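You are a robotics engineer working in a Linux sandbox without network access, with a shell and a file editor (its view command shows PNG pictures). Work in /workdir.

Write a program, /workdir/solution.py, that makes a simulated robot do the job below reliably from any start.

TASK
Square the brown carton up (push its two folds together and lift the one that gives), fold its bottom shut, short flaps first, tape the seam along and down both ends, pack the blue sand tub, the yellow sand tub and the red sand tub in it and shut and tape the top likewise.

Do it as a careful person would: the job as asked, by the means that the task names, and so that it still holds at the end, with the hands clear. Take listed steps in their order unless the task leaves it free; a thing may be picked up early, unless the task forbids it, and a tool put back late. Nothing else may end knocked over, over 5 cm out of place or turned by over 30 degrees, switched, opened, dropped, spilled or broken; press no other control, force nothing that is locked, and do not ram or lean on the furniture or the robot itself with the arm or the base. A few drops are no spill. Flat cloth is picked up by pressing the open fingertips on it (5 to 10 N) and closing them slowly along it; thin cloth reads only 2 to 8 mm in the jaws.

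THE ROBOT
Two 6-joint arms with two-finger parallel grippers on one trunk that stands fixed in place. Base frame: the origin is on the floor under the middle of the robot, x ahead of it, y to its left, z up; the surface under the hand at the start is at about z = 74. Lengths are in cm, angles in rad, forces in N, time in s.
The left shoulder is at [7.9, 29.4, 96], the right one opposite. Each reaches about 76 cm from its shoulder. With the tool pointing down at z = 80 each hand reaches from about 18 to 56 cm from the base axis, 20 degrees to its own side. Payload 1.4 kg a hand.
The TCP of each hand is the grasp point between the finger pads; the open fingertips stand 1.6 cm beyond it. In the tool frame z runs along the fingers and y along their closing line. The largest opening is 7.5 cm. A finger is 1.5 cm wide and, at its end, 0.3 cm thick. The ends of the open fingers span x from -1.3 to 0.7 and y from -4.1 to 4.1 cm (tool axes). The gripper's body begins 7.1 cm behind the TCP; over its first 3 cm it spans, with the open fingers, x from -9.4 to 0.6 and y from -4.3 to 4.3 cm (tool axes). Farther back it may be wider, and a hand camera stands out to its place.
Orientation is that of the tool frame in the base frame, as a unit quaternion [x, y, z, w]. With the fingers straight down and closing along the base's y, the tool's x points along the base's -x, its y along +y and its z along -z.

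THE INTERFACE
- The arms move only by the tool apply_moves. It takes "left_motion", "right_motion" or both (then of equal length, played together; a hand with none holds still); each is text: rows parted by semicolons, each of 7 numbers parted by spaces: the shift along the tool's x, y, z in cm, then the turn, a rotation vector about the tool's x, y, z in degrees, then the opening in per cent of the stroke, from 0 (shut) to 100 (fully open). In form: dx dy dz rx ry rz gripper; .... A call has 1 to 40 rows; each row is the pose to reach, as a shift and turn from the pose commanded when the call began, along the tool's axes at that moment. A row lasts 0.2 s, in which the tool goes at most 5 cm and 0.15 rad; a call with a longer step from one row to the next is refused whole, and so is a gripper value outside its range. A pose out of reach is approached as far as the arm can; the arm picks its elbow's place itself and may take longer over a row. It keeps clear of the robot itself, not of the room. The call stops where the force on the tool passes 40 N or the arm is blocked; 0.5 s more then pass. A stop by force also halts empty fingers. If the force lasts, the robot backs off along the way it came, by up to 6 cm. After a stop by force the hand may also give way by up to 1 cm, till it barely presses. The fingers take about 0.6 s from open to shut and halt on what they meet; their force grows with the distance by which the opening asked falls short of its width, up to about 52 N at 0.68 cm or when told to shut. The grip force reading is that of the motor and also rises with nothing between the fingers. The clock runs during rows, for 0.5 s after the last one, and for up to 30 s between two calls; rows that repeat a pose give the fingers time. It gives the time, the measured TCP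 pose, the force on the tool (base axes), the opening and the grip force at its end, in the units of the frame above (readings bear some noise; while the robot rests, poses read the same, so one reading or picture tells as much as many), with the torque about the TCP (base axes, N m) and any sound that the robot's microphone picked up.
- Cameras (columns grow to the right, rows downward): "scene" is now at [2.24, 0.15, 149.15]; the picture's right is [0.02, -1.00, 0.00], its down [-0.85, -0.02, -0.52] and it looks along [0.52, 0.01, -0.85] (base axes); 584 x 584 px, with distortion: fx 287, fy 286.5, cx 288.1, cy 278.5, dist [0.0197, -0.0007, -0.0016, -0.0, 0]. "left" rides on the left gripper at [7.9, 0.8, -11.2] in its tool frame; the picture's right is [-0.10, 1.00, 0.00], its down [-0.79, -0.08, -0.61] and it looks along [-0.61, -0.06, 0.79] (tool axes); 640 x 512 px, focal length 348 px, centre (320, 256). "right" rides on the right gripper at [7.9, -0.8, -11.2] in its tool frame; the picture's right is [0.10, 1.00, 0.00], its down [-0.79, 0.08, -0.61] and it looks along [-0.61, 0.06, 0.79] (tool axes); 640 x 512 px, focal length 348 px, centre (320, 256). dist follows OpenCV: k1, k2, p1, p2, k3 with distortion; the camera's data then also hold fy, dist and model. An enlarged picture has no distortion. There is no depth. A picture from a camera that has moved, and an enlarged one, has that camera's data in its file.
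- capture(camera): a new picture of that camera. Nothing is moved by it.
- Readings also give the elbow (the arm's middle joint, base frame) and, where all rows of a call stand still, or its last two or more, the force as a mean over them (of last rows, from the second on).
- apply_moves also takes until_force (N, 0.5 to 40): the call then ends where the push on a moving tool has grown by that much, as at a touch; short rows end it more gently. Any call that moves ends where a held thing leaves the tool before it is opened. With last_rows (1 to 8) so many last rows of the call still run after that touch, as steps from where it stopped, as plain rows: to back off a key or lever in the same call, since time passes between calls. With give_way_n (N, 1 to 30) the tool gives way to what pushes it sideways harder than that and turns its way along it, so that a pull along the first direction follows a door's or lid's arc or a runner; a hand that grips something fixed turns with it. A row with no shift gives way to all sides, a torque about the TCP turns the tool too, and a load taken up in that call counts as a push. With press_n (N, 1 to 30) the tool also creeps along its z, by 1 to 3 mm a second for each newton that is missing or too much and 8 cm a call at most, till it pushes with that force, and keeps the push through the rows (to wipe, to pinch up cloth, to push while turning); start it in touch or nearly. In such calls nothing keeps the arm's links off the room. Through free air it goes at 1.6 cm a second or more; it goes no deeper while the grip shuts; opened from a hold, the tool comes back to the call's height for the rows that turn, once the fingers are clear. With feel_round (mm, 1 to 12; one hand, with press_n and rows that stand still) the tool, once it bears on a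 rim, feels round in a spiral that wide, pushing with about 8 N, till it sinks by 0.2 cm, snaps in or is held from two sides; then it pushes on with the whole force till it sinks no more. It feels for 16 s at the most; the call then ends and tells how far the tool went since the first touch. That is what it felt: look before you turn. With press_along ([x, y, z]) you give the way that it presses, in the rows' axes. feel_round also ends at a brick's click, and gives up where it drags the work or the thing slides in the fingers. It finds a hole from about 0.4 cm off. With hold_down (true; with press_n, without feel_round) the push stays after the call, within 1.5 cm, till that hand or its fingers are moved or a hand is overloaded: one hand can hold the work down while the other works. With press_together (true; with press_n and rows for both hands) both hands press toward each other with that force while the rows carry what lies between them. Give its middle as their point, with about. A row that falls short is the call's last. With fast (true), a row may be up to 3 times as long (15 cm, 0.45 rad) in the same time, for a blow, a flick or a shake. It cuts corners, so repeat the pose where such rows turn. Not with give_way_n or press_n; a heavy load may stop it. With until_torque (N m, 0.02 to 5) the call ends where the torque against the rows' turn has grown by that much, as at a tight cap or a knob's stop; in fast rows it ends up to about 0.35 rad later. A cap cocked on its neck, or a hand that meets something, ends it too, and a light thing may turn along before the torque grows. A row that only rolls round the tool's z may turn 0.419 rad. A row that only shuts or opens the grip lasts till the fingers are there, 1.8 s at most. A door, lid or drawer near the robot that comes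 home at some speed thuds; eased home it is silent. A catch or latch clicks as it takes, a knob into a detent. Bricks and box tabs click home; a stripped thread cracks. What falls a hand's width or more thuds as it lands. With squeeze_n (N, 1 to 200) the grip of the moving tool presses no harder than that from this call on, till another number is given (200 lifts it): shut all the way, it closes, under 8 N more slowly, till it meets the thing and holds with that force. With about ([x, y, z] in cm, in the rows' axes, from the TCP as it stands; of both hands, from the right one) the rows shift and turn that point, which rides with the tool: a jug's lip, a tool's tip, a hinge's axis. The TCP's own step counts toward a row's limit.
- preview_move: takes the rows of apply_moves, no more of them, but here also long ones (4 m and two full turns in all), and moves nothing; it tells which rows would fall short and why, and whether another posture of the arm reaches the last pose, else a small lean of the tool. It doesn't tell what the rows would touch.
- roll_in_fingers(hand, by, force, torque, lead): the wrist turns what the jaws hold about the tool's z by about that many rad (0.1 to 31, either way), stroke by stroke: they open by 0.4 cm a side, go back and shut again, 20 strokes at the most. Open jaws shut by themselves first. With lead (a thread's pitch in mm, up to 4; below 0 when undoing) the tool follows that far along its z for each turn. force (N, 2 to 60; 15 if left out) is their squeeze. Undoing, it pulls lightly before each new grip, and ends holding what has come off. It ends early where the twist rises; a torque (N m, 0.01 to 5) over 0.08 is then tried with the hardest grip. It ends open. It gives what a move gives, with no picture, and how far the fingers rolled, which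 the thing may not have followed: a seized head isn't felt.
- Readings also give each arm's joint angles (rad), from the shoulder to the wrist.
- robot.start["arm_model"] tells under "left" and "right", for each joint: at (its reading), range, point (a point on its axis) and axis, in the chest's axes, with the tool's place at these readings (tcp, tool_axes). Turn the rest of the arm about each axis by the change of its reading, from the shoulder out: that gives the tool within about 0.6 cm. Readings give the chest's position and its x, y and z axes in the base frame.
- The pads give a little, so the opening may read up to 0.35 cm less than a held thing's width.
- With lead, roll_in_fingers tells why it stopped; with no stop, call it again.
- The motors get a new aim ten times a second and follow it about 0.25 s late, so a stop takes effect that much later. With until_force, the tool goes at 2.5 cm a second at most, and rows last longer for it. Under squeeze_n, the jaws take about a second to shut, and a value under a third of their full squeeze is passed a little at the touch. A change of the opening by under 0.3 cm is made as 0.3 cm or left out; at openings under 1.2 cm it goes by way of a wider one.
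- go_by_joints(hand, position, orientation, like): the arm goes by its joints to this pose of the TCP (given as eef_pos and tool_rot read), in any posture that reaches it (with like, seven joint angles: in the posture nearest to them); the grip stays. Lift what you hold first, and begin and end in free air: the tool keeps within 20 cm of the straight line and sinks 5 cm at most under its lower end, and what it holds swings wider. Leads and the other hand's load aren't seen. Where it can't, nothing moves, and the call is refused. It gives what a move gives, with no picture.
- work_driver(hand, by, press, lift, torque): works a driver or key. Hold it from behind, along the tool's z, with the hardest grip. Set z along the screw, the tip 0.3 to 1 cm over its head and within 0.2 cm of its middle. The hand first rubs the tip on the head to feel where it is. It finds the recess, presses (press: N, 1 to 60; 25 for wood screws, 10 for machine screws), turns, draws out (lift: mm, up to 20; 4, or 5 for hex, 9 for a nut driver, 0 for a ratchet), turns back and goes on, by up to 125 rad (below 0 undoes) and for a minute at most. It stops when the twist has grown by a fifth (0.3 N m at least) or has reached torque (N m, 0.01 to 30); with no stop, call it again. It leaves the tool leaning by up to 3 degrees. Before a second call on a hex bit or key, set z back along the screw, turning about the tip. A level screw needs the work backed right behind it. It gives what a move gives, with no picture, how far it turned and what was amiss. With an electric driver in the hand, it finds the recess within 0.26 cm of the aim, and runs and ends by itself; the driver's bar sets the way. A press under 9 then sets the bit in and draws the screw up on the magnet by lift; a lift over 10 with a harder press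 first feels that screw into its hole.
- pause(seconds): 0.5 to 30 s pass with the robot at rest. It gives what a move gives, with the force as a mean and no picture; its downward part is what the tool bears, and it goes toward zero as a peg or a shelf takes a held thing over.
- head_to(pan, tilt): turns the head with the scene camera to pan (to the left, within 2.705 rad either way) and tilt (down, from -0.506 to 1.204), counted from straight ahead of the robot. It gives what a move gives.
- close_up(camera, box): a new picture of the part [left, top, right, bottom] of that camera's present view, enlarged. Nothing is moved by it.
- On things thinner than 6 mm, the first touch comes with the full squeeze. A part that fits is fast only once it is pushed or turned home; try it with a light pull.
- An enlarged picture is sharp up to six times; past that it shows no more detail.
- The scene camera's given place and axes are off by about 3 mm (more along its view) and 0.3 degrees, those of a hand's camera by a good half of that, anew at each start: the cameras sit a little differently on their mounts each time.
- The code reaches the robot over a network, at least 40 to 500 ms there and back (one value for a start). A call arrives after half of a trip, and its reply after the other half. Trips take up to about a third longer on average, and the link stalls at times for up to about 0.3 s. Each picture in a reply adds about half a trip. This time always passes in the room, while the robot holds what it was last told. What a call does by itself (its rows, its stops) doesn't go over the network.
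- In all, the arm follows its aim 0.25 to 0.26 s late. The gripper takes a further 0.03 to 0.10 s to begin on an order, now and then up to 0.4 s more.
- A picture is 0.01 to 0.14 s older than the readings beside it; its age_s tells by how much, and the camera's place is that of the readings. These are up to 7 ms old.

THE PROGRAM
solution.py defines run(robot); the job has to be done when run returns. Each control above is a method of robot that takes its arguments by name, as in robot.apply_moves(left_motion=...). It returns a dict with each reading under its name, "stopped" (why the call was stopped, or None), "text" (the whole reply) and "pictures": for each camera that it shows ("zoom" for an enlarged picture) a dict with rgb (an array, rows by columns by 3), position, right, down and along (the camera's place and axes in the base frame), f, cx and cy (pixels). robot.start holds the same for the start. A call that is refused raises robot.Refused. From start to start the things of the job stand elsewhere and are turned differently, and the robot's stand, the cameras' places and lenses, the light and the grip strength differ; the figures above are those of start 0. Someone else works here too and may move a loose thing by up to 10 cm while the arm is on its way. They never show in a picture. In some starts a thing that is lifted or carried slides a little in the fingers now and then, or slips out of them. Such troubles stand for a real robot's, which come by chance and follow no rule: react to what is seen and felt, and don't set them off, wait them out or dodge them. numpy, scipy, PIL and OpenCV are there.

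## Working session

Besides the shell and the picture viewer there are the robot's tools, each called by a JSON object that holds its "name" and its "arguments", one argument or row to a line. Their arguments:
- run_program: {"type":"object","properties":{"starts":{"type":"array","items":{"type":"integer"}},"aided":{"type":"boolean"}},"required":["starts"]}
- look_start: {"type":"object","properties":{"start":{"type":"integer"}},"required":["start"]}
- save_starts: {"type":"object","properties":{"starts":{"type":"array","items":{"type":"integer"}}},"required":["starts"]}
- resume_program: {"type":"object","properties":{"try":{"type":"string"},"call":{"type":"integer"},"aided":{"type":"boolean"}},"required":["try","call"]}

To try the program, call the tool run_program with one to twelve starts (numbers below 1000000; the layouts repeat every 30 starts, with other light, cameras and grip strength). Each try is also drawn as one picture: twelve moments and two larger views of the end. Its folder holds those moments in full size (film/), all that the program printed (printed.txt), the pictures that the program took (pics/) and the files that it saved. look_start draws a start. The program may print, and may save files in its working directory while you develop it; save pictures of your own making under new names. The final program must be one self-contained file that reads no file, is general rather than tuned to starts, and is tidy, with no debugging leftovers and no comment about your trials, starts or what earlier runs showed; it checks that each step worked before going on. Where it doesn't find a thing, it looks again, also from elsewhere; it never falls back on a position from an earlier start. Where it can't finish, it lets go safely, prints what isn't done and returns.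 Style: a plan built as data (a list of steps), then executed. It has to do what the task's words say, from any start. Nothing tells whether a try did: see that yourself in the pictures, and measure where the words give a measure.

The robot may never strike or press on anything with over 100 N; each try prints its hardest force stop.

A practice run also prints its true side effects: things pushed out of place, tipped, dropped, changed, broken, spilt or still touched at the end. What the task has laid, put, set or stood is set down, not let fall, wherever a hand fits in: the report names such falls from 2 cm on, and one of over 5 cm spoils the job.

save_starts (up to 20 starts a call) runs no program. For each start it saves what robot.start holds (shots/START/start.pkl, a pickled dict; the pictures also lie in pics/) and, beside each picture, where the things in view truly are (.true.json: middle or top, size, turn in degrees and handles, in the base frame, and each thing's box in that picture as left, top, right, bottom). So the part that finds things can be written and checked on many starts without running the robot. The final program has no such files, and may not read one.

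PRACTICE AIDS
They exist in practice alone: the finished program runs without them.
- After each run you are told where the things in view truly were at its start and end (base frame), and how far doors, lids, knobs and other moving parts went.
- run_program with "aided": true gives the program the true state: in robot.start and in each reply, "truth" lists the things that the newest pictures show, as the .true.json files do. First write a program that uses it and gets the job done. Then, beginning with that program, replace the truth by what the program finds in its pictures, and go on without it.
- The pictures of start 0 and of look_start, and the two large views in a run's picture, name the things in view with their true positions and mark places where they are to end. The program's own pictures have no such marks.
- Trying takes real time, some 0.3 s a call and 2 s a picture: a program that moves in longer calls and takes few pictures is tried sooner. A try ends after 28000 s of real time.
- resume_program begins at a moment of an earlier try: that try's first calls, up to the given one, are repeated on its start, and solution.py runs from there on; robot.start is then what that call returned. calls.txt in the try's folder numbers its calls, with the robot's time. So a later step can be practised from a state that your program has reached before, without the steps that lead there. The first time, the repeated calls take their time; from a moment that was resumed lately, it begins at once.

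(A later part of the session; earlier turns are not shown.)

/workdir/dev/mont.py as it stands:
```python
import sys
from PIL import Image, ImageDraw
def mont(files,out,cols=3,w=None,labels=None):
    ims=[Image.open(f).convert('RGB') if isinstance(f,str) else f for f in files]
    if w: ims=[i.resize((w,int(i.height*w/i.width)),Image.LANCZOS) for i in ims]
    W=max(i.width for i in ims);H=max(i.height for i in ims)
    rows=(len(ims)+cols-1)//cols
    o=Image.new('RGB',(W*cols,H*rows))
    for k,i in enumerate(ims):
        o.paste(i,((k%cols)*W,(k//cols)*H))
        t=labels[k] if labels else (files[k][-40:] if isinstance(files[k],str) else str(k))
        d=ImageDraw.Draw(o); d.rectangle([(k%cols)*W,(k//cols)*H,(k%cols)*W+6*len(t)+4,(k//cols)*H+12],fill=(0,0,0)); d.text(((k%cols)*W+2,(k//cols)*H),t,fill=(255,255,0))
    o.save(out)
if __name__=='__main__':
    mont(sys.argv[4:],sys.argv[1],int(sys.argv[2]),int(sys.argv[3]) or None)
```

```bash
cd /workdir && cat dev/lib.py
```

```text
import math, pickle
import numpy as np
import cv2
from scipy.spatial.transform import Rotation as Rot
from PIL import Image

LOG = open('log.txt', 'a', buffering=1) if __name__ != 'lib' else None


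def log(*a):
    print(*a, file=LOG)


HANDS = ('left', 'right')
X, Y, Z = np.eye(3)
STIFF = np.array([80.0, 80, 80, 10, 10, 10])
CAL28 = dict(left=[0.2,0.1,-0.2,6.8,-0.5,0.6,2.3,0,-0.6], right=[0.5,-0.3,1.3,1.6,1.3,-3,1,-0.1,0.3])


def vec(*a):
    return np.array(a, float)


def unit(v):
    v = np.asarray(v, float)
    return v / np.linalg.norm(v)


def turn(axis, deg):
    return Rot.from_rotvec(unit(axis) * math.radians(deg)).as_matrix()


def rotvec(R):
    return Rot.from_matrix(R).as_rotvec()


def down(yaw=0.0):
    return turn(Z, yaw) @ np.diag([-1.0, 1.0, -1.0])


def frame(z, y):
    z = unit(z)
    y = unit(np.asarray(y, float) - z * np.dot(y, z))
    return np.column_stack([np.cross(y, z), y, z])


ARM0 = {'left': {'at': [0.32498, 0.30177, 0.0, 1.58598, 1.25926, 1.56957, 0.32655], 'range': [[-2.58309, 3.01942], [-1.53589, 2.05949], [0.0, 0.0], [0.03491, 3.05433], [-1.53589, 1.53589], [0.03491, 3.10669], [-2.05949, 2.05949]], 'point': [[6.0, 30.0, -4.09], [7.89, 29.36, 0.0], [7.89, 29.36, 0.0], [15.33, 26.85, 25.21], [39.16, 18.82, 23.27], [42.87, 17.58, 15.85], [39.11, 18.84, 12.34]], 'axis': [[0.0, 0.0, -1.0], [0.3194, 0.9476, 0.0], [0.0, 0.0, 0.0], [0.3194, 0.9476, 0.0], [0.3194, 0.9476, 0.0], [0.9476, -0.3193, -0.0055], [0.0055, -0.0006, 1.0]], 'slides': [False, False, False, False, False, False, False], 'tcp': [34.63, 18.84, -0.74], 'tool_axes': [[-1.0, -0.0014, 0.0055], [-0.0014, 1.0, 0.0006], [-0.0055, 0.0006, -1.0]]}, 'right': {'at': [0.59376, 0.36722, 0.0, 1.49767, 1.27531, 1.56678, 0.59446], 'range': [[-2.58309, 3.01942], [-1.53589, 2.05949], [0.0, 0.0], [0.03491, 3.05433], [-1.53589, 1.53589], [0.03491, 3.10669], [-2.05949, 2.05949]], 'point': [[6.0, -30.0, -4.09], [7.66, -28.88, 0.0], [7.66, -28.88, 0.0], [15.51, -23.58, 24.64], [36.39, -9.48, 23.28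], [39.67, -7.27, 15.89], [36.39, -9.47, 12.35]], 'axis': [[0.0, 0.0, 1.0], [-0.5595, 0.8288, 0.0], [0.0, 0.0, 0.0], [-0.5595, 0.8288, 0.0], [-0.5595, 0.8288, 0.0], [-0.8288, -0.5595, -0.0015], [-0.001, 0.0042, -1.0]], 'slides': [False, False, False, False, False, False, False], 'tcp': [31.98, -9.41, -0.74], 'tool_axes': [[-1.0, 0.0007, 0.001], [0.0007, 1.0, 0.0042], [-0.001, 0.0042, -1.0]]}}


class Kin:
    def __init__(s, model, chest):
        keep = [i for i, a in enumerate(model['axis']) if np.linalg.norm(a) > 0.5]
        s.keep = keep
        s.at = np.array(model['at'])[keep]
        s.lo, s.hi = np.array(model['range'])[keep].T
        s.pt = np.array(model['point'])[keep] + chest
        s.ax = np.array([unit(model['axis'][i]) for i in keep])
        s.p0 = np.array(model['tcp']) + chest
        s.R0 = Rot.from_matrix(np.array(model['tool_axes']).T).as_matrix()
        s.K = [np.array([[0, -a[2], a[1]], [a[2], 0, -a[0]], [-a[1], a[0], 0]]) for a in s.ax]

    def fk(s, q):
        R, t, P, A = np.eye(3), np.zeros(3), [], []
        for K, a, p, d in zip(s.K, s.ax, s.pt, q - s.at):
            P.append(R @ p + t)
            A.append(R @ a)
            Ri = np.eye(3) + math.sin(d) * K + (1 - math.cos(d)) * K @ K
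            t = t + R @ (p - Ri @ p)
            R = R @ Ri
        return R @ s.p0 + t, R @ s.R0, np.array(P), np.array(A)

    def ik(s, p, R, q, dq=0.0, its=40):
        q = np.array(q, float)
        for _ in range(its):
            p1, R1, P, A = s.fk(q + dq)
            e = np.r_[(p - p1) / 20, rotvec(R @ R1.T)]
            if np.abs(e).max() < 1e-4:
                break
            J = np.vstack([np.cross(A, p1 - P).T / 20, A.T])
            d = np.linalg.solve(J.T @ J + 1e-4 * np.eye(6), J.T @ e)
            q = np.clip(q + d * min(1, 0.4 / np.abs(d).max()), s.lo, s.hi)
        ok = np.abs(e).max() < 3e-3
        return q, (min((q - s.lo).min(), (s.hi - q).min()) if ok else -np.abs(e).max())


class Cam:
    def __init__(s, pic):
        s.rgb = pic.get('rgb')
        s.p = np.array(pic['position'], float)
        s.R = np.array([pic['right'], pic['down'], pic['along']], float)
        s.K = np.array([[pic['f'], 0, pic['cx']], [0, pic.get('fy', pic['f']), pic['cy']], [0, 0, 1]], float)
        s.dist = np.array(pic.get('dist', np.zeros(5)), float)

    def px(s, P):
        P = np.asarray(P, float)
        c = (P - s.p) @ s.R.T
        x, y = c[..., 0] / c[..., 2], c[..., 1] / c[..., 2]
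        k1, k2, p1, p2, k3 = s.dist
        r2 = x * x + y * y
        g = 1 + r2 * (k1 + r2 * (k2 + r2 * k3))
        x, y = x * g + 2 * p1 * x * y + p2 * (r2 + 2 * x * x), y * g + p1 * (r2 + 2 * y * y) + 2 * p2 * x * y
        return np.stack([s.K[0, 0] * x + s.K[0, 2], s.K[1, 1] * y + s.K[1, 2]], -1)

    def ray(s, uv):
        uv = np.asarray(uv, float)
        n = cv2.undistortPoints(uv.reshape(-1, 1, 2), s.K, s.dist).reshape(-1, 2)
        return (np.c_[n, np.ones(len(n))] @ s.R).reshape(uv.shape[:-1] + (3,))

    def on_plane(s, uv, point, normal=Z):
        d = s.ray(uv)
        return s.p + d * (np.dot(np.asarray(point) - s.p, normal) / (d @ normal))[..., None]

    def sample(s, P):
        uv = s.px(P).astype(np.float32)
        return cv2.remap(s.rgb, uv[..., 0], uv[..., 1], cv2.INTER_LINEAR)


class Bot:
    def __init__(s, robot, cal=None):
        s.r = robot
        s.now = robot.start
        s.truth = {}
        model = robot.start.get('arm_model', ARM0)
        s.kin = {h: Kin(model[h], vec(0, 0, 96)) for h in HANDS}
        s.dq = {h: np.radians(cal[h][:6]) if cal else np.zeros(6) for h in HANDS}
        s.dp = {h: np.array(cal[h][6:9]) if cal else np.zeros(3) for h in HANDS}
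        s.load = {h: None for h in HANDS}
        s.take(robot.start)
        s.cmd, s.aim, s.force = {}, {}, {}
        for h in HANDS:
            s.sync(h)
        s.grip = {h: min(100, s.now[h + '_width'] / 7.5 * 100) for h in HANDS}
        s.m = {}
        if 'RESUME' in globals():
            s.__dict__.update(pickle.loads(RESUME))
            s.take(robot.start)

    def mark(s, name):
        log('MARK', name, s.now['time'])
        with open('state_%s.pkl' % name, 'wb') as f:
            pickle.dump((s.now['time'], pickle.dumps({k: v for k, v in s.__dict__.items() if k not in ('r', 'now', 'kin', 'scene')})), f)

    def take(s, r):
        if 'left_eef_pos' in r:
            s.now = r
        for x in r.get('truth') or []:
            s.truth[x['name']] = x
        return r

    def read(s, h):
        return np.array(s.now[h + '_eef_pos'], float), Rot.from_quat(s.now[h + '_tool_rot']).as_matrix()

    def q(s, h):
        return s.kin[h].ik(*s.read(h), np.array(s.now[h + '_joint angles'])[[0, 1, 3, 4, 5, 6]])[0]

    def fk(s, h, q):
        p, R = s.kin[h].fk(q + s.dq[h])[:2]
        return p + s.dp[h], R

    def ik(s, h, p, R, q):
        return s.kin[h].ik(p - s.dp[h], R, q, s.dq[h])

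    def pose(s, h):
        return s.fk(h, s.q(h))

    def sag(s, h, q, F):
        p, R, P, A = s.kin[h].fk(q + s.dq[h])
        tq = np.cross(p - P, -F / 100)
        if s.load[h] is not None:
            tq = tq + np.cross(p + R @ s.load[h][1] - P, -Z * s.load[h][0] / 100)
        return (tq * A).sum(1) / STIFF

    def sync(s, h):
        q = s.q(h)
        s.cmd[h] = s.read(h)
        s.force[h] = np.zeros(3)
        s.aim[h] = s.fk(h, q + s.sag(h, q, s.force[h]))

    def move(s, left=None, right=None, step=3.5, ang=0.12, hold=0, dF=2.0, **opt):
        ways = {h: w for h, w in (('left', left), ('right', right)) if w is not None}
        ways = {h: [w] if isinstance(w, tuple) else w for h, w in ways.items()}
        rows = {h: [] for h in ways}
        at = {h: s.aim[h] + (s.grip[h], s.force[h]) for h in ways}
        for k in range(max(map(len, ways.values()))):
            to = {}
            for h, w in ways.items():
                t = w[min(k, len(w) - 1)]
                t = tuple(t) + (None,) * (4 - len(t))
                to[h] = tuple(a if b is None else b for a, b in zip(at[h], t))
            n = max(1, *(math.ceil(max(np.linalg.norm(to[h][0] - at[h][0]) / step + np.linalg.norm(to[h][3] - at[h][3]) / dF, np.linalg.norm(rotvec(at[h][1].T @ to[h][1])) / ang + np.linalg.norm(to[h][3] - at[h][3]) / 4) - 1e-6) for h in ways))
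            for h in ways:
                rv = rotvec(at[h][1].T @ to[h][1])
                for i in range(1, n + 1):
                    rows[h].append((at[h][0] + (to[h][0] - at[h][0]) * i / n, at[h][1] @ Rot.from_rotvec(rv * i / n).as_matrix(), to[h][2], at[h][3] + (to[h][3] - at[h][3]) * i / n))
            at = to
        cmds = {}
        for h in ways:
            rows[h] += [rows[h][-1]] * hold
            q, cmds[h] = s.q(h), []
            for i, (p, R, g, F) in enumerate(rows[h]):
                q, m = s.ik(h, p, R, q)
                if m < 0.0:
                    log('UNREACHABLE', h, i, len(rows[h]), np.round(p, 1), np.round(q, 2), round(m, 3))
                    raise RuntimeError('unreachable')
                cmds[h].append(s.kin[h].fk(np.clip(q - s.sag(h, q, F), s.kin[h].lo + 0.01, s.kin[h].hi - 0.01))[:2] + (g,))
        total = len(next(iter(rows.values())))
        for a in range(0, total, 40):
            text = {}
            for h in ways:
                p0, R0 = s.cmd[h]
                text[h + '_motion'] = ';'.join(' '.join('%.3f' % v for v in [*(R0.T @ (p - p0)), *np.degrees(rotvec(R0.T @ R)), g]) for p, R, g in cmds[h][a:a + 40])
            r = s.take(s.r.apply_moves(**text, **opt))
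            short = 'out of reach' in r['text']
            for h in ways:
                p, R, g, F = rows[h][a:a + 40][-1]
                s.cmd[h], s.aim[h], s.grip[h], s.force[h] = cmds[h][a:a + 40][-1][:2], (p, R), g, F
                if r['stopped'] or short or 'press_n' in opt or 'give_way_n' in opt:
                    s.sync(h)
                m = s.pose(h)
                log('t%.0f' % r['time'], h[0], 'goal', np.round(p, 1), 'err', np.round(m[0] - p, 1), np.round(np.degrees(rotvec(m[1] @ R.T)), 0), 'F', np.round(r[h + '_ft_force']), 'w', r[h + '_width'])
            extra = [l for l in r['text'].split('\n') if not l.startswith(('time', 'left_', 'right_', 'chest', 'head', 'left joints', 'right joints', 'truth'))]
            if extra or r['stopped']:
                log('   !!', r['stopped'], extra)
            if r['stopped'] or short:
                break
        return r

    def solve(s, h, p, R):
        k = s.kin[h]
        side = 1 if h == 'right' else -1
        az = side * math.atan2(p[1] - k.pt[0][1], p[0] - k.pt[0][0])
        return max((s.ik(h, p, R, q) for q in (s.q(h), vec(az, 0.5, 1.6, 0.5, 1.57, 0))), key=lambda t: t[1] > 0)

    def jpath(s, h, p, R, g=None):
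        q0 = s.ik(h, *s.aim[h], s.q(h))[0]
        q1, m = s.solve(h, p, R)
        if m < 0:
            log('UNREACHABLE j', h, np.round(p, 1), np.round(q1, 2))
            raise RuntimeError('unreachable')
        n = max(1, int(np.abs(q1 - q0).max() / 0.25))
        return [s.fk(h, q0 + (q1 - q0) * i / n) + (g,) for i in range(1, n + 1)]

    def look(s, cam='scene'):
        r = s.take(s.r.capture(camera=cam))
        c = Cam(r['pictures'][cam])
        if cam == 'scene':
            s.scene = c
        return c

    def head(s, pan, tilt):
        s.take(s.r.head_to(pan=pan, tilt=tilt))
        return s.look()

    def zoom(s, P, cm, cam=None, name='scene'):
        cam = cam or s.scene
        u, v = cam.px(P)
        H, W = cam.rgb.shape[:2]
        w = min(cm * cam.K[0, 0] / np.linalg.norm(np.asarray(P) - cam.p), min(H, W) / 2 - 1)
        u, v = np.clip(u, w, W - w), np.clip(v, w, H - w)
        r = s.take(s.r.close_up(camera=name, box=[int(u - w), int(v - w), int(u + w), int(v + w)]))
        return Cam(r['pictures']['zoom'])

    def angles(s):
        log('   ANG', ' '.join('%s=%.1f' % (''.join(w[0] for w in n.split()[2:]) if 'back' not in n else 'K' + ''.join(w[0] for w in n.split()[3:]), t['now']) for n, t in sorted(s.truth.items()) if 'now' in t), {k: s.truth.get('brown carton', {}).get(k) for k in ('centre', 'yaw', 'tilt')})


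def at(P, R, q):
    return P - R @ np.asarray(q, float)
```

```bash
cd /workdir && cat tmp/g.py tmp/c.py tmp/e.py; cat dev/mk.sh dev/last.sh; ls runs
```

```text
def gun_truth(b):
    t = b.truth['red tape gun']
    Rg = turn(Z, t['yaw'])
    return vec(*t['centre']) + Rg @ vec(3.8, 0.95, 0), Rg


def grasp(beta, flip):
    return frame(vec(math.sin(math.radians(beta)), 0, -math.cos(math.radians(beta))), Y * (-1 if flip else 1))


GRIP = vec(-9.5, -1.8, -0.3)
ROLLER = vec(10.4, -6.1, 0)


def upright(s, th):
    t = math.radians(th)
    f = -Z * math.cos(t) + s * math.sin(t)
    l = -Z * math.sin(t) - s * math.cos(t)
    return np.column_stack([f, l, np.cross(f, l)])


def take_gun(b, p, Rg, G):
    R = Rg @ G; P = p + Rg @ GRIP
    b.move(right=b.jpath('right', P - 9 * R[:, 2], R, 70))
    b.move(right=(P, R), step=2)
    b.move(right=(P, R, 0), hold=2)
    b.load['right'] = (4.5, G.T @ (vec(-1, -1, 0) - GRIP))
    b.move(right=(P + 3 * Z, R), step=1)


def lay_gun(b, p, Rg, G):
    R = Rg @ G; P = p + Rg @ GRIP
    b.move(right=(P + 3 * Z, R))
    b.move(right=(P + 0.3 * Z, R), step=1)
    b.load['right'] = None
    b.move(right=(P, R), step=1)
    b.move(right=(P, R, 70), hold=2)
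    b.move(right=(P - 9 * R[:, 2], R))
def carton_truth(b):
    b.truth = {}
    b.look()
    T = b.truth
    g = lambda n: T.get('brown carton' + n)
    w = -unit(next(t['axis'] for n, t in T.items() if n.endswith('wall')))
    u = unit(next(vec(*g(n)['axis']) * k for n, k in ((' front bottom flap', -1), (' back bottom flap', 1), (' front top flap', 1), (' back top flap', -1)) if g(n)))
    n = np.cross(u, w)
    a = next(t['now'] if 'back' not in k else 180 - t['now'] for k, t in T.items() if k.endswith('wall'))
    d = math.cos(math.radians(a)) * u + math.sin(math.radians(a)) * n
    if g(''):
        C = vec(*g('')['centre']) + 0.175 * n + 7.5 * d
    else:
        C = vec(*g(' back wall')['centre']) - 0.175 * n - 7.5 * d
    log('CARTON', np.round(C, 1), np.round(u, 2), np.round(w, 2), a)
    b.angles()
    return C, u, w, n, a


def heading(v):
    return math.degrees(math.atan2(v[1], v[0]))


def cs(a):
    return math.cos(math.radians(a)), math.sin(math.radians(a))


TIP = vec(-0.3, 0, 1.6)


def park(b, *hands):
    P = dict(left=(vec(25, 30, 98), down(10) @ turn(Y, -20)), right=(vec(22, -48, 98), down(-35)))
    for h in hands:
        b.move(**{h: b.jpath(h, *P[h])})


def square(b):
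    C, u, w, n, a = carton_truth(b)
    O = C - 7.5 * u; O[2] = 74
    yaw = heading(w)
    RL = turn(u, 40) @ down(yaw - 90); RR = turn(w, 40) @ turn(u, 15) @ down(yaw)
    tipR = vec(0, -3.75, 1.6)
    PL = O + 1.5 * u - 14.5 * w; PR = O + 27.2 * u - 3 * w
    b.move(left=(at(PL + 10 * Z, RL, TIP), RL, 0), right=(at(PR + 8 * Z, RR, tipR), RR, 100))
    b.move(left=(at(PL - 0.5 * Z, RL, TIP), RL), right=(at(PR - 0.3 * Z, RR, tipR), RR), step=1.5)
    p, R = b.pose('left'); z0 = (p + R @ TIP)[2] - 74
    b.move(left=(at(PL + (z0 + 0.7) * Z, RL, TIP), RL), step=1.5)
    PL = PL + 2.8 * w
    b.move(left=(at(PL + (z0 + 0.6) * Z, RL, TIP), RL), step=0.7)
    b.move(left=(at(PL + (z0 + 0.3) * Z, RL, TIP), RL, 0, -10 * Z))
    PR = O + 25.5 * u - 3 * w
    b.move(right=(at(PR + 0.3 * Z, RR, tipR), RR, 100, -4 * u), step=0.7)
    H = O + 11 * u + 0.5 * Z - 3 * w
    def arc(a, r=14.5, F=4):
        d = cs(a)[0] * u + cs(a)[1] * Z
        return (at(H + r * d, RR, vec(0, -3.75, 1.2)), RR, 100, -F * d * max(0, 1 - a / 90))
    b.move(right=[arc(a) for a in range(5, 91, 5)] + [arc(a, 13.5) for a in range(95, 138, 6)], step=1.5)
    b.angles()
    b.take(b.r.pause(seconds=6))
    b.move(right=[arc(a, 13.5, 0) for a in range(130, 65, -10)])
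    b.move(left=[(None, None, None, 0 * Z), (at(PL - 5 * w + 6 * Z, RL, TIP), RL)], right=(b.aim['right'][0] + 4 * Z + 4 * u,))
    park(b, 'left', 'right')


def stand(b, goal):
    C, u, w, n, a = carton_truth(b)
    H = C - 5.1 * w + 7.675 * n + 7.5 * cs(a)[0] * u
    def pinch(H, lean, u, r=5.5):
        w = np.cross(Z, u)
        z = cs(lean)[1] * w - cs(lean)[0] * Z
        R = frame(z, np.cross(z, u) * FLIP)
        return H - r * z, R
    FLIP = 1
    if b.solve('right', *pinch(H, 60, u))[1] < 0.05: FLIP = -1
    log('flip', FLIP, b.solve('right', *pinch(H, 60, u)))
    p, R = pinch(H, 60, u)
    p0 = H - 6 * w + 1.0 * Z
    b.move(right=b.jpath('right', p0 - 6 * w + 2 * Z, R, 100))
    b.move(right=[(p0, R), (p, R)], step=2)
    b.move(right=(p, R, 0), hold=1); b.angles()
    u2, w2 = -Y, X
    E = goal - 7.85 * w2
    def hinge(phi):
        c, s = cs(phi)
        return E + (15.5 * s - 17.75 * c) * w2 + (17.75 * s + 15.5 * c) * Z
    b.move(right=[pinch(H + 6 * Z, 60, u), pinch(hinge(55) + 3 * Z - 2 * w2, 20, u2)], step=2); b.angles()
    b.move(right=[pinch(hinge(p) - 0.3 * Z - 2 * w2, l, u2) for p, l in ((55, 20), (65, 20), (75, 20), (83, 22), (90, 25))] + [pinch(hinge(90), 25, u2)], step=1.5); b.angles()
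    b.move(right=(None, None, 60), hold=1)
    b.move(right=[(b.aim['right'][0] - 5 * b.aim['right'][1][:, 2],), (goal + vec(0, -5, 31), turn(u2, 40) @ turn(u2, -25) @ b.aim['right'][1]), (goal + vec(-5, -22, 30),)])
    park(b, 'right')
    carton_truth(b)


def upright_truth(b):
    C, u, w, n, a = carton_truth(b)
    u = unit(vec(*u[:2], 0))
    if u[1] > 0: u = -u
    return C + 5.05 * Z, u, np.cross(Z, u)


def short_flaps(b):
    T, u, n = upright_truth(b)
    yaw = heading(n)
    R = dict(left=turn(n, -30) @ down(yaw - 90), right=turn(n, 30) @ turn(u, 10) @ down(yaw + 90))
    def tip(h, a, r=5.3):
        i = u if h == 'left' else -u
        c, s = cs(a)
        P = T - 11.18 * i + r * (s * i + c * Z) + 0.9 * (s * Z - c * i) + (n if h == 'right' else 0)
        return at(P, R[h], TIP), R[h], 0
    for h in HANDS:
        b.move(**{h: b.jpath(h, *tip(h, -50, 9))})
    b.move(**{h: [tip(h, -25, 5.5)] + [tip(h, a) for a in range(0, 91, 10)] for h in HANDS}, step=2); b.angles()
    b.look()
    b.move(**{h: [tip(h, a, 4.8) for a in range(100, 136, 7)] for h in HANDS}, step=2); b.angles()
    b.take(b.r.pause(seconds=6))
    b.move(**{h: [tip(h, 90, 4), tip(h, 30, 6), tip(h, -5, 10)] for h in HANDS}); b.angles()
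    b.look()


def long_flaps(b):
    T, u, n = upright_truth(b)
    yaw = heading(n)
    R = dict(left=turn(n, -45) @ down(yaw - 90), right=turn(n, 45) @ turn(u, 20) @ down(yaw + 90))
    def tip(h, a, r=5.0, du=4.0):
        i = n if h == 'left' else -n
        c, s = cs(a)
        P = T - 7.68 * i + r * (s * i + c * Z) + 0.7 * (s * Z - c * i) + du * (-u if h == 'left' else u)
        return at(P, R[h], TIP), R[h], 0
    b.move(**{h: [tip(h, -15, 10, 15), tip(h, -30, 6.5, 13), tip(h, -25, 5.5)] for h in HANDS})
    b.move(**{h: [tip(h, a) for a in range(0, 96, 12)] + [tip(h, 97, 4.5)] for h in HANDS}, step=2); b.angles()
    b.look()
    P = T - 6.5 * u
    b.move(left=[(at(P - 5 * n + 3.5 * Z, R['left'], TIP), None, 100), (at(P - n + 3 * Z, R['left'], TIP),), (at(P + 0.3 * Z, R['left'], TIP),), (None, None, None, -5 * Z)], step=1.5); b.angles()
    b.move(right=[(b.aim['right'][0] + 4 * Z + 4 * u,), (b.aim['right'][0] + 5 * Z + 16 * u - 5 * n,)])
    park(b, 'right')
    upright_truth(b)
def run(robot):
    b = Bot(robot, CAL28)
    stand(b, vec(48, -22, 74)); b.mark('st')
    short_flaps(b); b.mark('sf')
    long_flaps(b); b.mark('lf')
#!/bin/bash
# usage: [R=018:mark] dev/mk.sh files...
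cd /workdir; cat dev/lib.py "$@" > solution.py
if [ -n "$R" ]; then python3 - "$R" <<'P'
import sys,glob,pickle
t,m=sys.argv[1].split(':')
d=sorted(glob.glob('runs/%s*'%t))[0]
tm,st=pickle.load(open('%s/state_%s.pkl'%(d,m),'rb'))
calls=[l.split() for l in open(d+'/calls.txt') if l.split() and l.split()[0].isdigit()]
c=[int(l[0]) for l in calls if float(l[1])<=tm+0.051][-1]
open('solution.py','a').write('\nRESUME = %r\nRESUME_AT = %r\n'%(st,m))
print('resume try',d[5:],'call',c)
P
fi
python3 -m py_compile solution.py
#!/bin/bash
cd /workdir; D=$(ls -d runs/* | tail -1); echo $D; date; cut -c1-${2:-260} $D/log.txt | tail -${1:-80}
F=$(ls $D/pics/*.png | grep -v '/000_')
[ -n "$F" ] && ./py dev/mont.py tmp/m.png ${3:-4} ${4:-450} $F
002_start1
004_start0
005_start0
006_start28
007_start0
007_start1
007_start10
007_start11
007_start2
007_start3
007_start4
007_start5
007_start6
007_start7
007_start8
007_start9
008_start28
009_start28
009_start3
009_start5
010_start28
011_start28
012_start28
013_start28
014_start28
015_start28
016_start28
017_start28
018_start28
019_start28
020_start28
```

{"name": "resume_program", "arguments": {
  "try": "020_start28",
  "call": 15,
  "aided": true
}}

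```text
start 28: the program crashed; ended at 78 s after 13 calls; force stops 0; side effects: none; picture: runs/021_start28/film.png
truly, at the start (base frame, cm): brown carton middle [51.5, -16.0, 74.2], turned -90.0 degrees; blue sand tub middle [49.5, 13.7, 76.5], turned -109.0 degrees; brown carton inside top [47.0, -16.0, 81.8], turned -90.0 degrees; yellow sand tub middle [52.3, 4.3, 76.5], turned -71.0 degrees; red sand tub middle [58.5, 12.0, 76.5], turned -102.0 degrees; brown carton left bottom flap middle [43.0, -12.5, 74.8], turned to 0.0 degrees (shut 90.0, open 0.0); brown carton front bottom flap middle [42.6, -16.0, 74.2], turned to 0.0 degrees (shut 90.0, open 0.0); brown carton back bottom flap middle [42.6, -31.0, 75.1], turned to 0.0 degrees (shut 90.0, open 0.0); brown carton left wall middle [51.5, -12.5, 74.8], turned to 2.0 degrees (shut 90.0, open 0.0); brown carton back wall middle [51.5, -31.0, 75.1], turned to 178.0 degrees (shut 90.0, open 0.0); brown carton left top flap middle [60.0, -12.5, 74.8], turned to 0.0 degrees (shut 90.0, open 0.0); brown carton front top flap middle [60.4, -16.0, 74.2], turned to 0.0 degrees (shut 90.0, open 0.0); folded yellow t-shirt middle [51.8, 35.8, 77.1], turned -89.0 degrees; folded yellow t-shirt middle [52.9, 35.1, 75.0], turned -91.0 degrees; brown carton back top flap middle [60.4, -31.0, 75.1], turned to 0.0 degrees (shut 90.0, open 0.0); order tray middle [53.5, 9.0, 74.6], turned -90.0 degrees
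truly, at the end (base frame, cm): brown carton middle [37.8, -23.2, 86.6], turned -88.0 degrees; blue sand tub middle [49.5, 13.7, 76.5], turned -109.0 degrees; brown carton inside top [45.5, -22.9, 91.1], turned -88.0 degrees; yellow sand tub middle [52.3, 4.3, 76.5], turned -71.0 degrees; red sand tub middle [58.5, 12.0, 76.5], turned -102.0 degrees; brown carton right bottom flap middle [45.9, -33.7, 95.1], turned to 1.0 degrees (shut 90.0, open 0.0); brown carton left bottom flap middle [45.1, -11.5, 95.1], turned to 1.3 degrees (shut 90.0, open 0.0); brown carton right wall middle [46.0, -33.8, 86.6], turned to 92.0 degrees (shut 90.0, open 0.0); brown carton left wall middle [45.1, -11.4, 86.6], turned to 92.0 degrees (shut 90.0, open 0.0); brown carton back bottom flap middle [52.7, -22.0, 95.5], turned to 6.7 degrees (shut 90.0, open 0.0); brown carton front bottom flap middle [37.9, -23.2, 95.5], turned to 0.1 degrees (shut 90.0, open 0.0); brown carton right top flap middle [45.9, -33.8, 78.2], turned to 0.0 degrees (shut 90.0, open 0.0); brown carton left top flap middle [45.1, -11.4, 78.2], turned to -0.0 degrees (shut 90.0, open 0.0); brown carton back wall middle [53.2, -22.0, 86.6], turned to 88.0 degrees (shut 90.0, open 0.0); red tape gun middle [56.0, -53.9, 76.9], turned 5.0 degrees; order tray middle [53.5, 9.0, 74.6], turned -90.0 degrees
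truly, parts that move: brown carton left bottom flap turns from 90 (shut) to 0 (open) degrees: 0 at the start, 0 to 1.3 on the way, 1.3 at the end; brown carton front bottom flap turns from 90 (shut) to 0 (open) degrees: 0 at the start, -0.1 to 0.1 on the way, 0.1 at the end; brown carton back bottom flap turns from 90 (shut) to 0 (open) degrees: 0 at the start, -18 to 23.8 on the way, 6.7 at the end; brown carton left wall turns from 90 (shut) to 0 (open) degrees: 2 at the start, 2 to 135 on the way, 92 at the end; brown carton back wall turns from 90 (shut) to 0 (open) degrees: 178 at the start, 45 to 178 on the way, 88 at the end; brown carton left top flap turns from 90 (shut) to 0 (open) degrees: 0 at the start, 0 to 0 on the way, -0 at the end; brown carton front top flap turns from 90 (shut) to 0 (open) degrees: 0 at the start, -1.1 to 5.3 on the way, 0.2 at the end; brown carton back top flap turns from 90 (shut) to 0 (open) degrees: 0 at the start, 0 to 2.6 on the way, 1.1 at the end
Traceback (most recent call last):
  File "solution.py", line 446, in run
    short_flaps(b); b.mark('sf')
    ~~~~~~~~~~~^^^
  File "solution.py", line 418, in short_flaps
    b.move(**{h: [tip(h, -25, 5.5)] + [tip(h, a) for a in range(0, 91, 10)] for h in HANDS}, step=2); b.angles()
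    ~~~~~~^^^^^^^^^^^^^^^^^^^^^^^^^^^^^^^^^^^^^^^^^^^^^^^^^^^^^^^^^^^^^^^^^^^^^^^^^^^^^^^^^^^^^^^^^^
  File "solution.py", line 204, in move
    raise RuntimeError('unreachable')
RuntimeError: unreachable
```

```bash
cd /workdir && dev/last.sh
```

```text
runs/021_start28
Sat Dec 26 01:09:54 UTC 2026
CARTON [ 54.4 -14.4  81.9] [-0.2  -0.98  0.  ] [ 0.98 -0.2  -0.  ] 90.4
   ANG Kbf=-0.2 lbf=0.0 rbf=-0.0 rw=90.4 {'centre': [54.4, -14.5, 74.2], 'yaw': -101.0, 'tilt': 0}
flip 1 (array([ 0.78349297,  0.31052396,  2.1443695 , -0.11601355,  2.3601544 ,
       -0.86372153]), np.float64(0.7465355950629169))
t48 r goal [ 37.7 -11.   92.5] err [ 0.   0.1 -0. ] [ 0.  0. -0.] F [ 1.  1. -0.] w 7.5
t50 r goal [ 44.8 -12.4  92.3] err [-0.2  0.2 -0.5] [-0.  1.  0.] F [1. 1. 1.] w 7.5
t52 r goal [ 44.8 -12.4  92.3] err [0.6 0.3 1.3] [ 2. -3. -1.] F [ 0. -1.  2.] w 0.28
   ANG Kbf=-18.0 Ktf=0.0 Kw=89.4 fbf=0.1 ftf=5.3 lbf=1.3 ltf=0.0 lw=90.6 rbf=1.1 rtf=-0.0 rw=90.6 {'centre': [51.7, -15.7, 75.5], 'yaw': -113.0, 'tilt': 8}
t55 r goal [ 38.8 -22.  105.6] err [-0.2  0.2 -0.3] [-0.  1.  0.] F [-4. -1. -5.] w 0.25
   ANG Kbf=-7.5 Ktf=0.0 Kw=95.4 fbf=0.1 ftf=1.3 lbf=1.3 ltf=0.0 lw=84.6 rbf=1.1 rtf=-0.0 rw=84.6 {'centre': [28.9, -22.8, 89.2], 'yaw': -94.0, 'tilt': 62}
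t59 r goal [ 53.3 -22.   96.7] err [-0.6  0.4  0.7] [1. 0. 0.] F [-6. -1.  2.] w 0.25
   ANG Kbf=23.8 Ktf=2.6 Kw=87.3 fbf=0.1 ftf=-1.1 lbf=1.3 ltf=0.0 lw=92.7 rbf=1.1 rtf=-0.0 rw=92.7 {'centre': [39.2, -22.8, 88.1], 'yaw': -94.0, 'tilt': 90}
t60 r goal [ 53.3 -22.   96.7] err [-0.2  0.2  0.1] [ 0. -0.  0.] F [-2.  0. -0.] w 4.45
t63 r goal [ 43. -44. 104.] err [0.3 0.  0. ] [-0. -0. -0.] F [ 3. -0.  1.] w 4.45
t69 r goal [ 22. -48.  98.] err [ 0.1  0.1 -0.2] [ 0. -0.  0.] F [-3.  5. -2.] w 4.45
CARTON [ 45.5 -22.6  86.6] [ 0.04 -1.   -0.  ] [-0. -0. -1.] 92.0
   ANG Kbf=6.7 Kw=88.0 fbf=0.1 ftf=0.2 lbf=1.3 rbf=1.0 rw=92.0 {'centre': [37.8, -23.2, 86.6], 'yaw': -88.0, 'tilt': 90}
MARK st 68.7
CARTON [ 45.5 -22.6  86.6] [ 0.04 -1.   -0.  ] [-0. -0. -1.] 92.0
   ANG Kbf=6.7 Kw=88.0 fbf=0.1 ftf=0.2 lbf=1.3 rbf=1.0 rw=92.0 {'centre': [37.8, -23.2, 86.6], 'yaw': -88.0, 'tilt': 90}
t73 l goal [44.7 -2.9 98. ] err [-0.1  0.1  0.2] [-0. -1.  0.] F [-7.  6. -4.] w 0.0
t78 r goal [ 47.  -42.3  98. ] err [-0. -0. -0.] [-0.  0. -0.] F [-6.  3. -2.] w 0.0
UNREACHABLE left 3 14 [44.9 -8.4 97.8] [ 0.75  0.92  0.51  1.21  1.22 -0.72] -0.007
```

```bash
cd /workdir && cat dev/off.py tmp/s.py | head -80; cat runs/021_start28/calls.txt | tail -20
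```

```text
import sys,json,pickle
sys.path.insert(0,'/workdir/dev')
from lib import *
from mont import mont
np.set_printoptions(precision=2,suppress=True,linewidth=200)
ST=pickle.load(open('/workdir/shots/0/start.pkl','rb'))
KIN={h:Kin(ST['arm_model'][h],np.array(ST['chest position'])) for h in HANDS}
Q0={h:KIN[h].at for h in HANDS}
def load(path):
    d=json.load(open(path[:-4]+'.json')); d['rgb']=np.array(Image.open(path).convert('RGB')); return Cam(d)
def plan(c,x0,x1,y0,y1,z,res=0.05,grid=True):
    xs=np.arange(x1,x0,-res); ys=np.arange(y1,y0,-res)
    P=np.stack(np.broadcast_arrays(xs[:,None],ys[None,:],z),-1).astype(float)
    im=c.sample(P).copy()
    if grid:
        for x in range(int(np.ceil(x0)),int(x1)+1):
            for y in range(int(np.ceil(y0)),int(y1)+1):
                cv2.circle(im,(int((y1-y)/res),int((x1-x)/res)),2 if x%5==0 and y%5==0 else 0,(0,255,0),-1)
            if x%5==0: cv2.putText(im,str(x),(0,int((x1-x)/res)),0,0.4,(255,255,0))
        for y in range(int(np.ceil(y0)),int(y1)+1):
            if y%5==0: cv2.putText(im,str(y),(int((y1-y)/res),10),0,0.4,(255,255,0))
    return Image.fromarray(im)
from lib import *
import itertools
K={h:Kin(ARM0[h],vec(0,0,96)) for h in HANDS}
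def best(h,p,R):
    k=K[h]; side=1 if h=='right' else -1
    az=side*math.atan2(p[1]-k.pt[0][1],p[0]-k.pt[0][0])
    out=(None,-9)
    for q0 in (vec(az,.5,1.6,.3,1.57,0),vec(az,.5,1.6,.3,1.0,1.2),vec(az,.5,1.6,.3,1.0,-1.2),vec(az,.5,1.6,.3,2.2,1.2),vec(az,.5,1.6,.3,2.2,-1.2)):
        q,m=k.ik(p,R,q0,its=25)
        if m>out[1]: out=(q,m)
        if m>0: break
    return out
def grasp(beta,flip):
    z=vec(math.sin(math.radians(beta)),0,-math.cos(math.radians(beta))); return frame(z,Y*(-1 if flip else 1))
def gun(s,th):
    f=turn(np.cross(s,Z),th)@(-Z) if False else None
    t=math.radians(th)
    f=-Z*math.cos(t)+s*math.sin(t); l=-Z*math.sin(t)-s*math.cos(t)
    return np.column_stack([f,l,np.cross(f,l)])
if __name__=='__main__':
  res=[]
  for beta,flip,psi in itertools.product((-25,0,30),(0,1),range(0,360,30)):
    s=turn(Z,psi)@X; G=grasp(beta,flip)
    for cx,cy in ((46,-22),(54,-22)):
        ms=[]
        for top in (92,84.5):
            for ss,dz,th in ((-12.5,-5,-3),(-12,1,-5),(0,1.2,-40),(12,1,-65),(12.5,-5,-70),(12.5,-5,-30)):
                Rg=gun(s,th); p=vec(cx,cy,top+dz)+s*ss+Rg@vec(-8.5-10.4,-1.8+6.1,0.5)
                ms.append(best('right',p,Rg@G)[1])
                if sum(m<0 for m in ms)>2: break
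        if sum(m<0 for m in ms)<=2: print(beta,flip,psi,cx,cy,np.round(ms,2))
9 15.6 s apply_moves
10 23.2 s apply_moves
11 30.0 s pause
12 32.2 s apply_moves
13 34.6 s apply_moves
14 40.0 s apply_moves
15 42.8 s apply_moves
16 43.0 s capture
17 48.2 s apply_moves
18 50.2 s apply_moves
19 51.9 s apply_moves
20 54.6 s apply_moves
21 58.6 s apply_moves
22 60.2 s apply_moves
23 63.1 s apply_moves
24 68.7 s apply_moves
25 68.9 s capture
26 69.3 s capture
27 73.2 s apply_moves
28 78.2 s apply_moves
```

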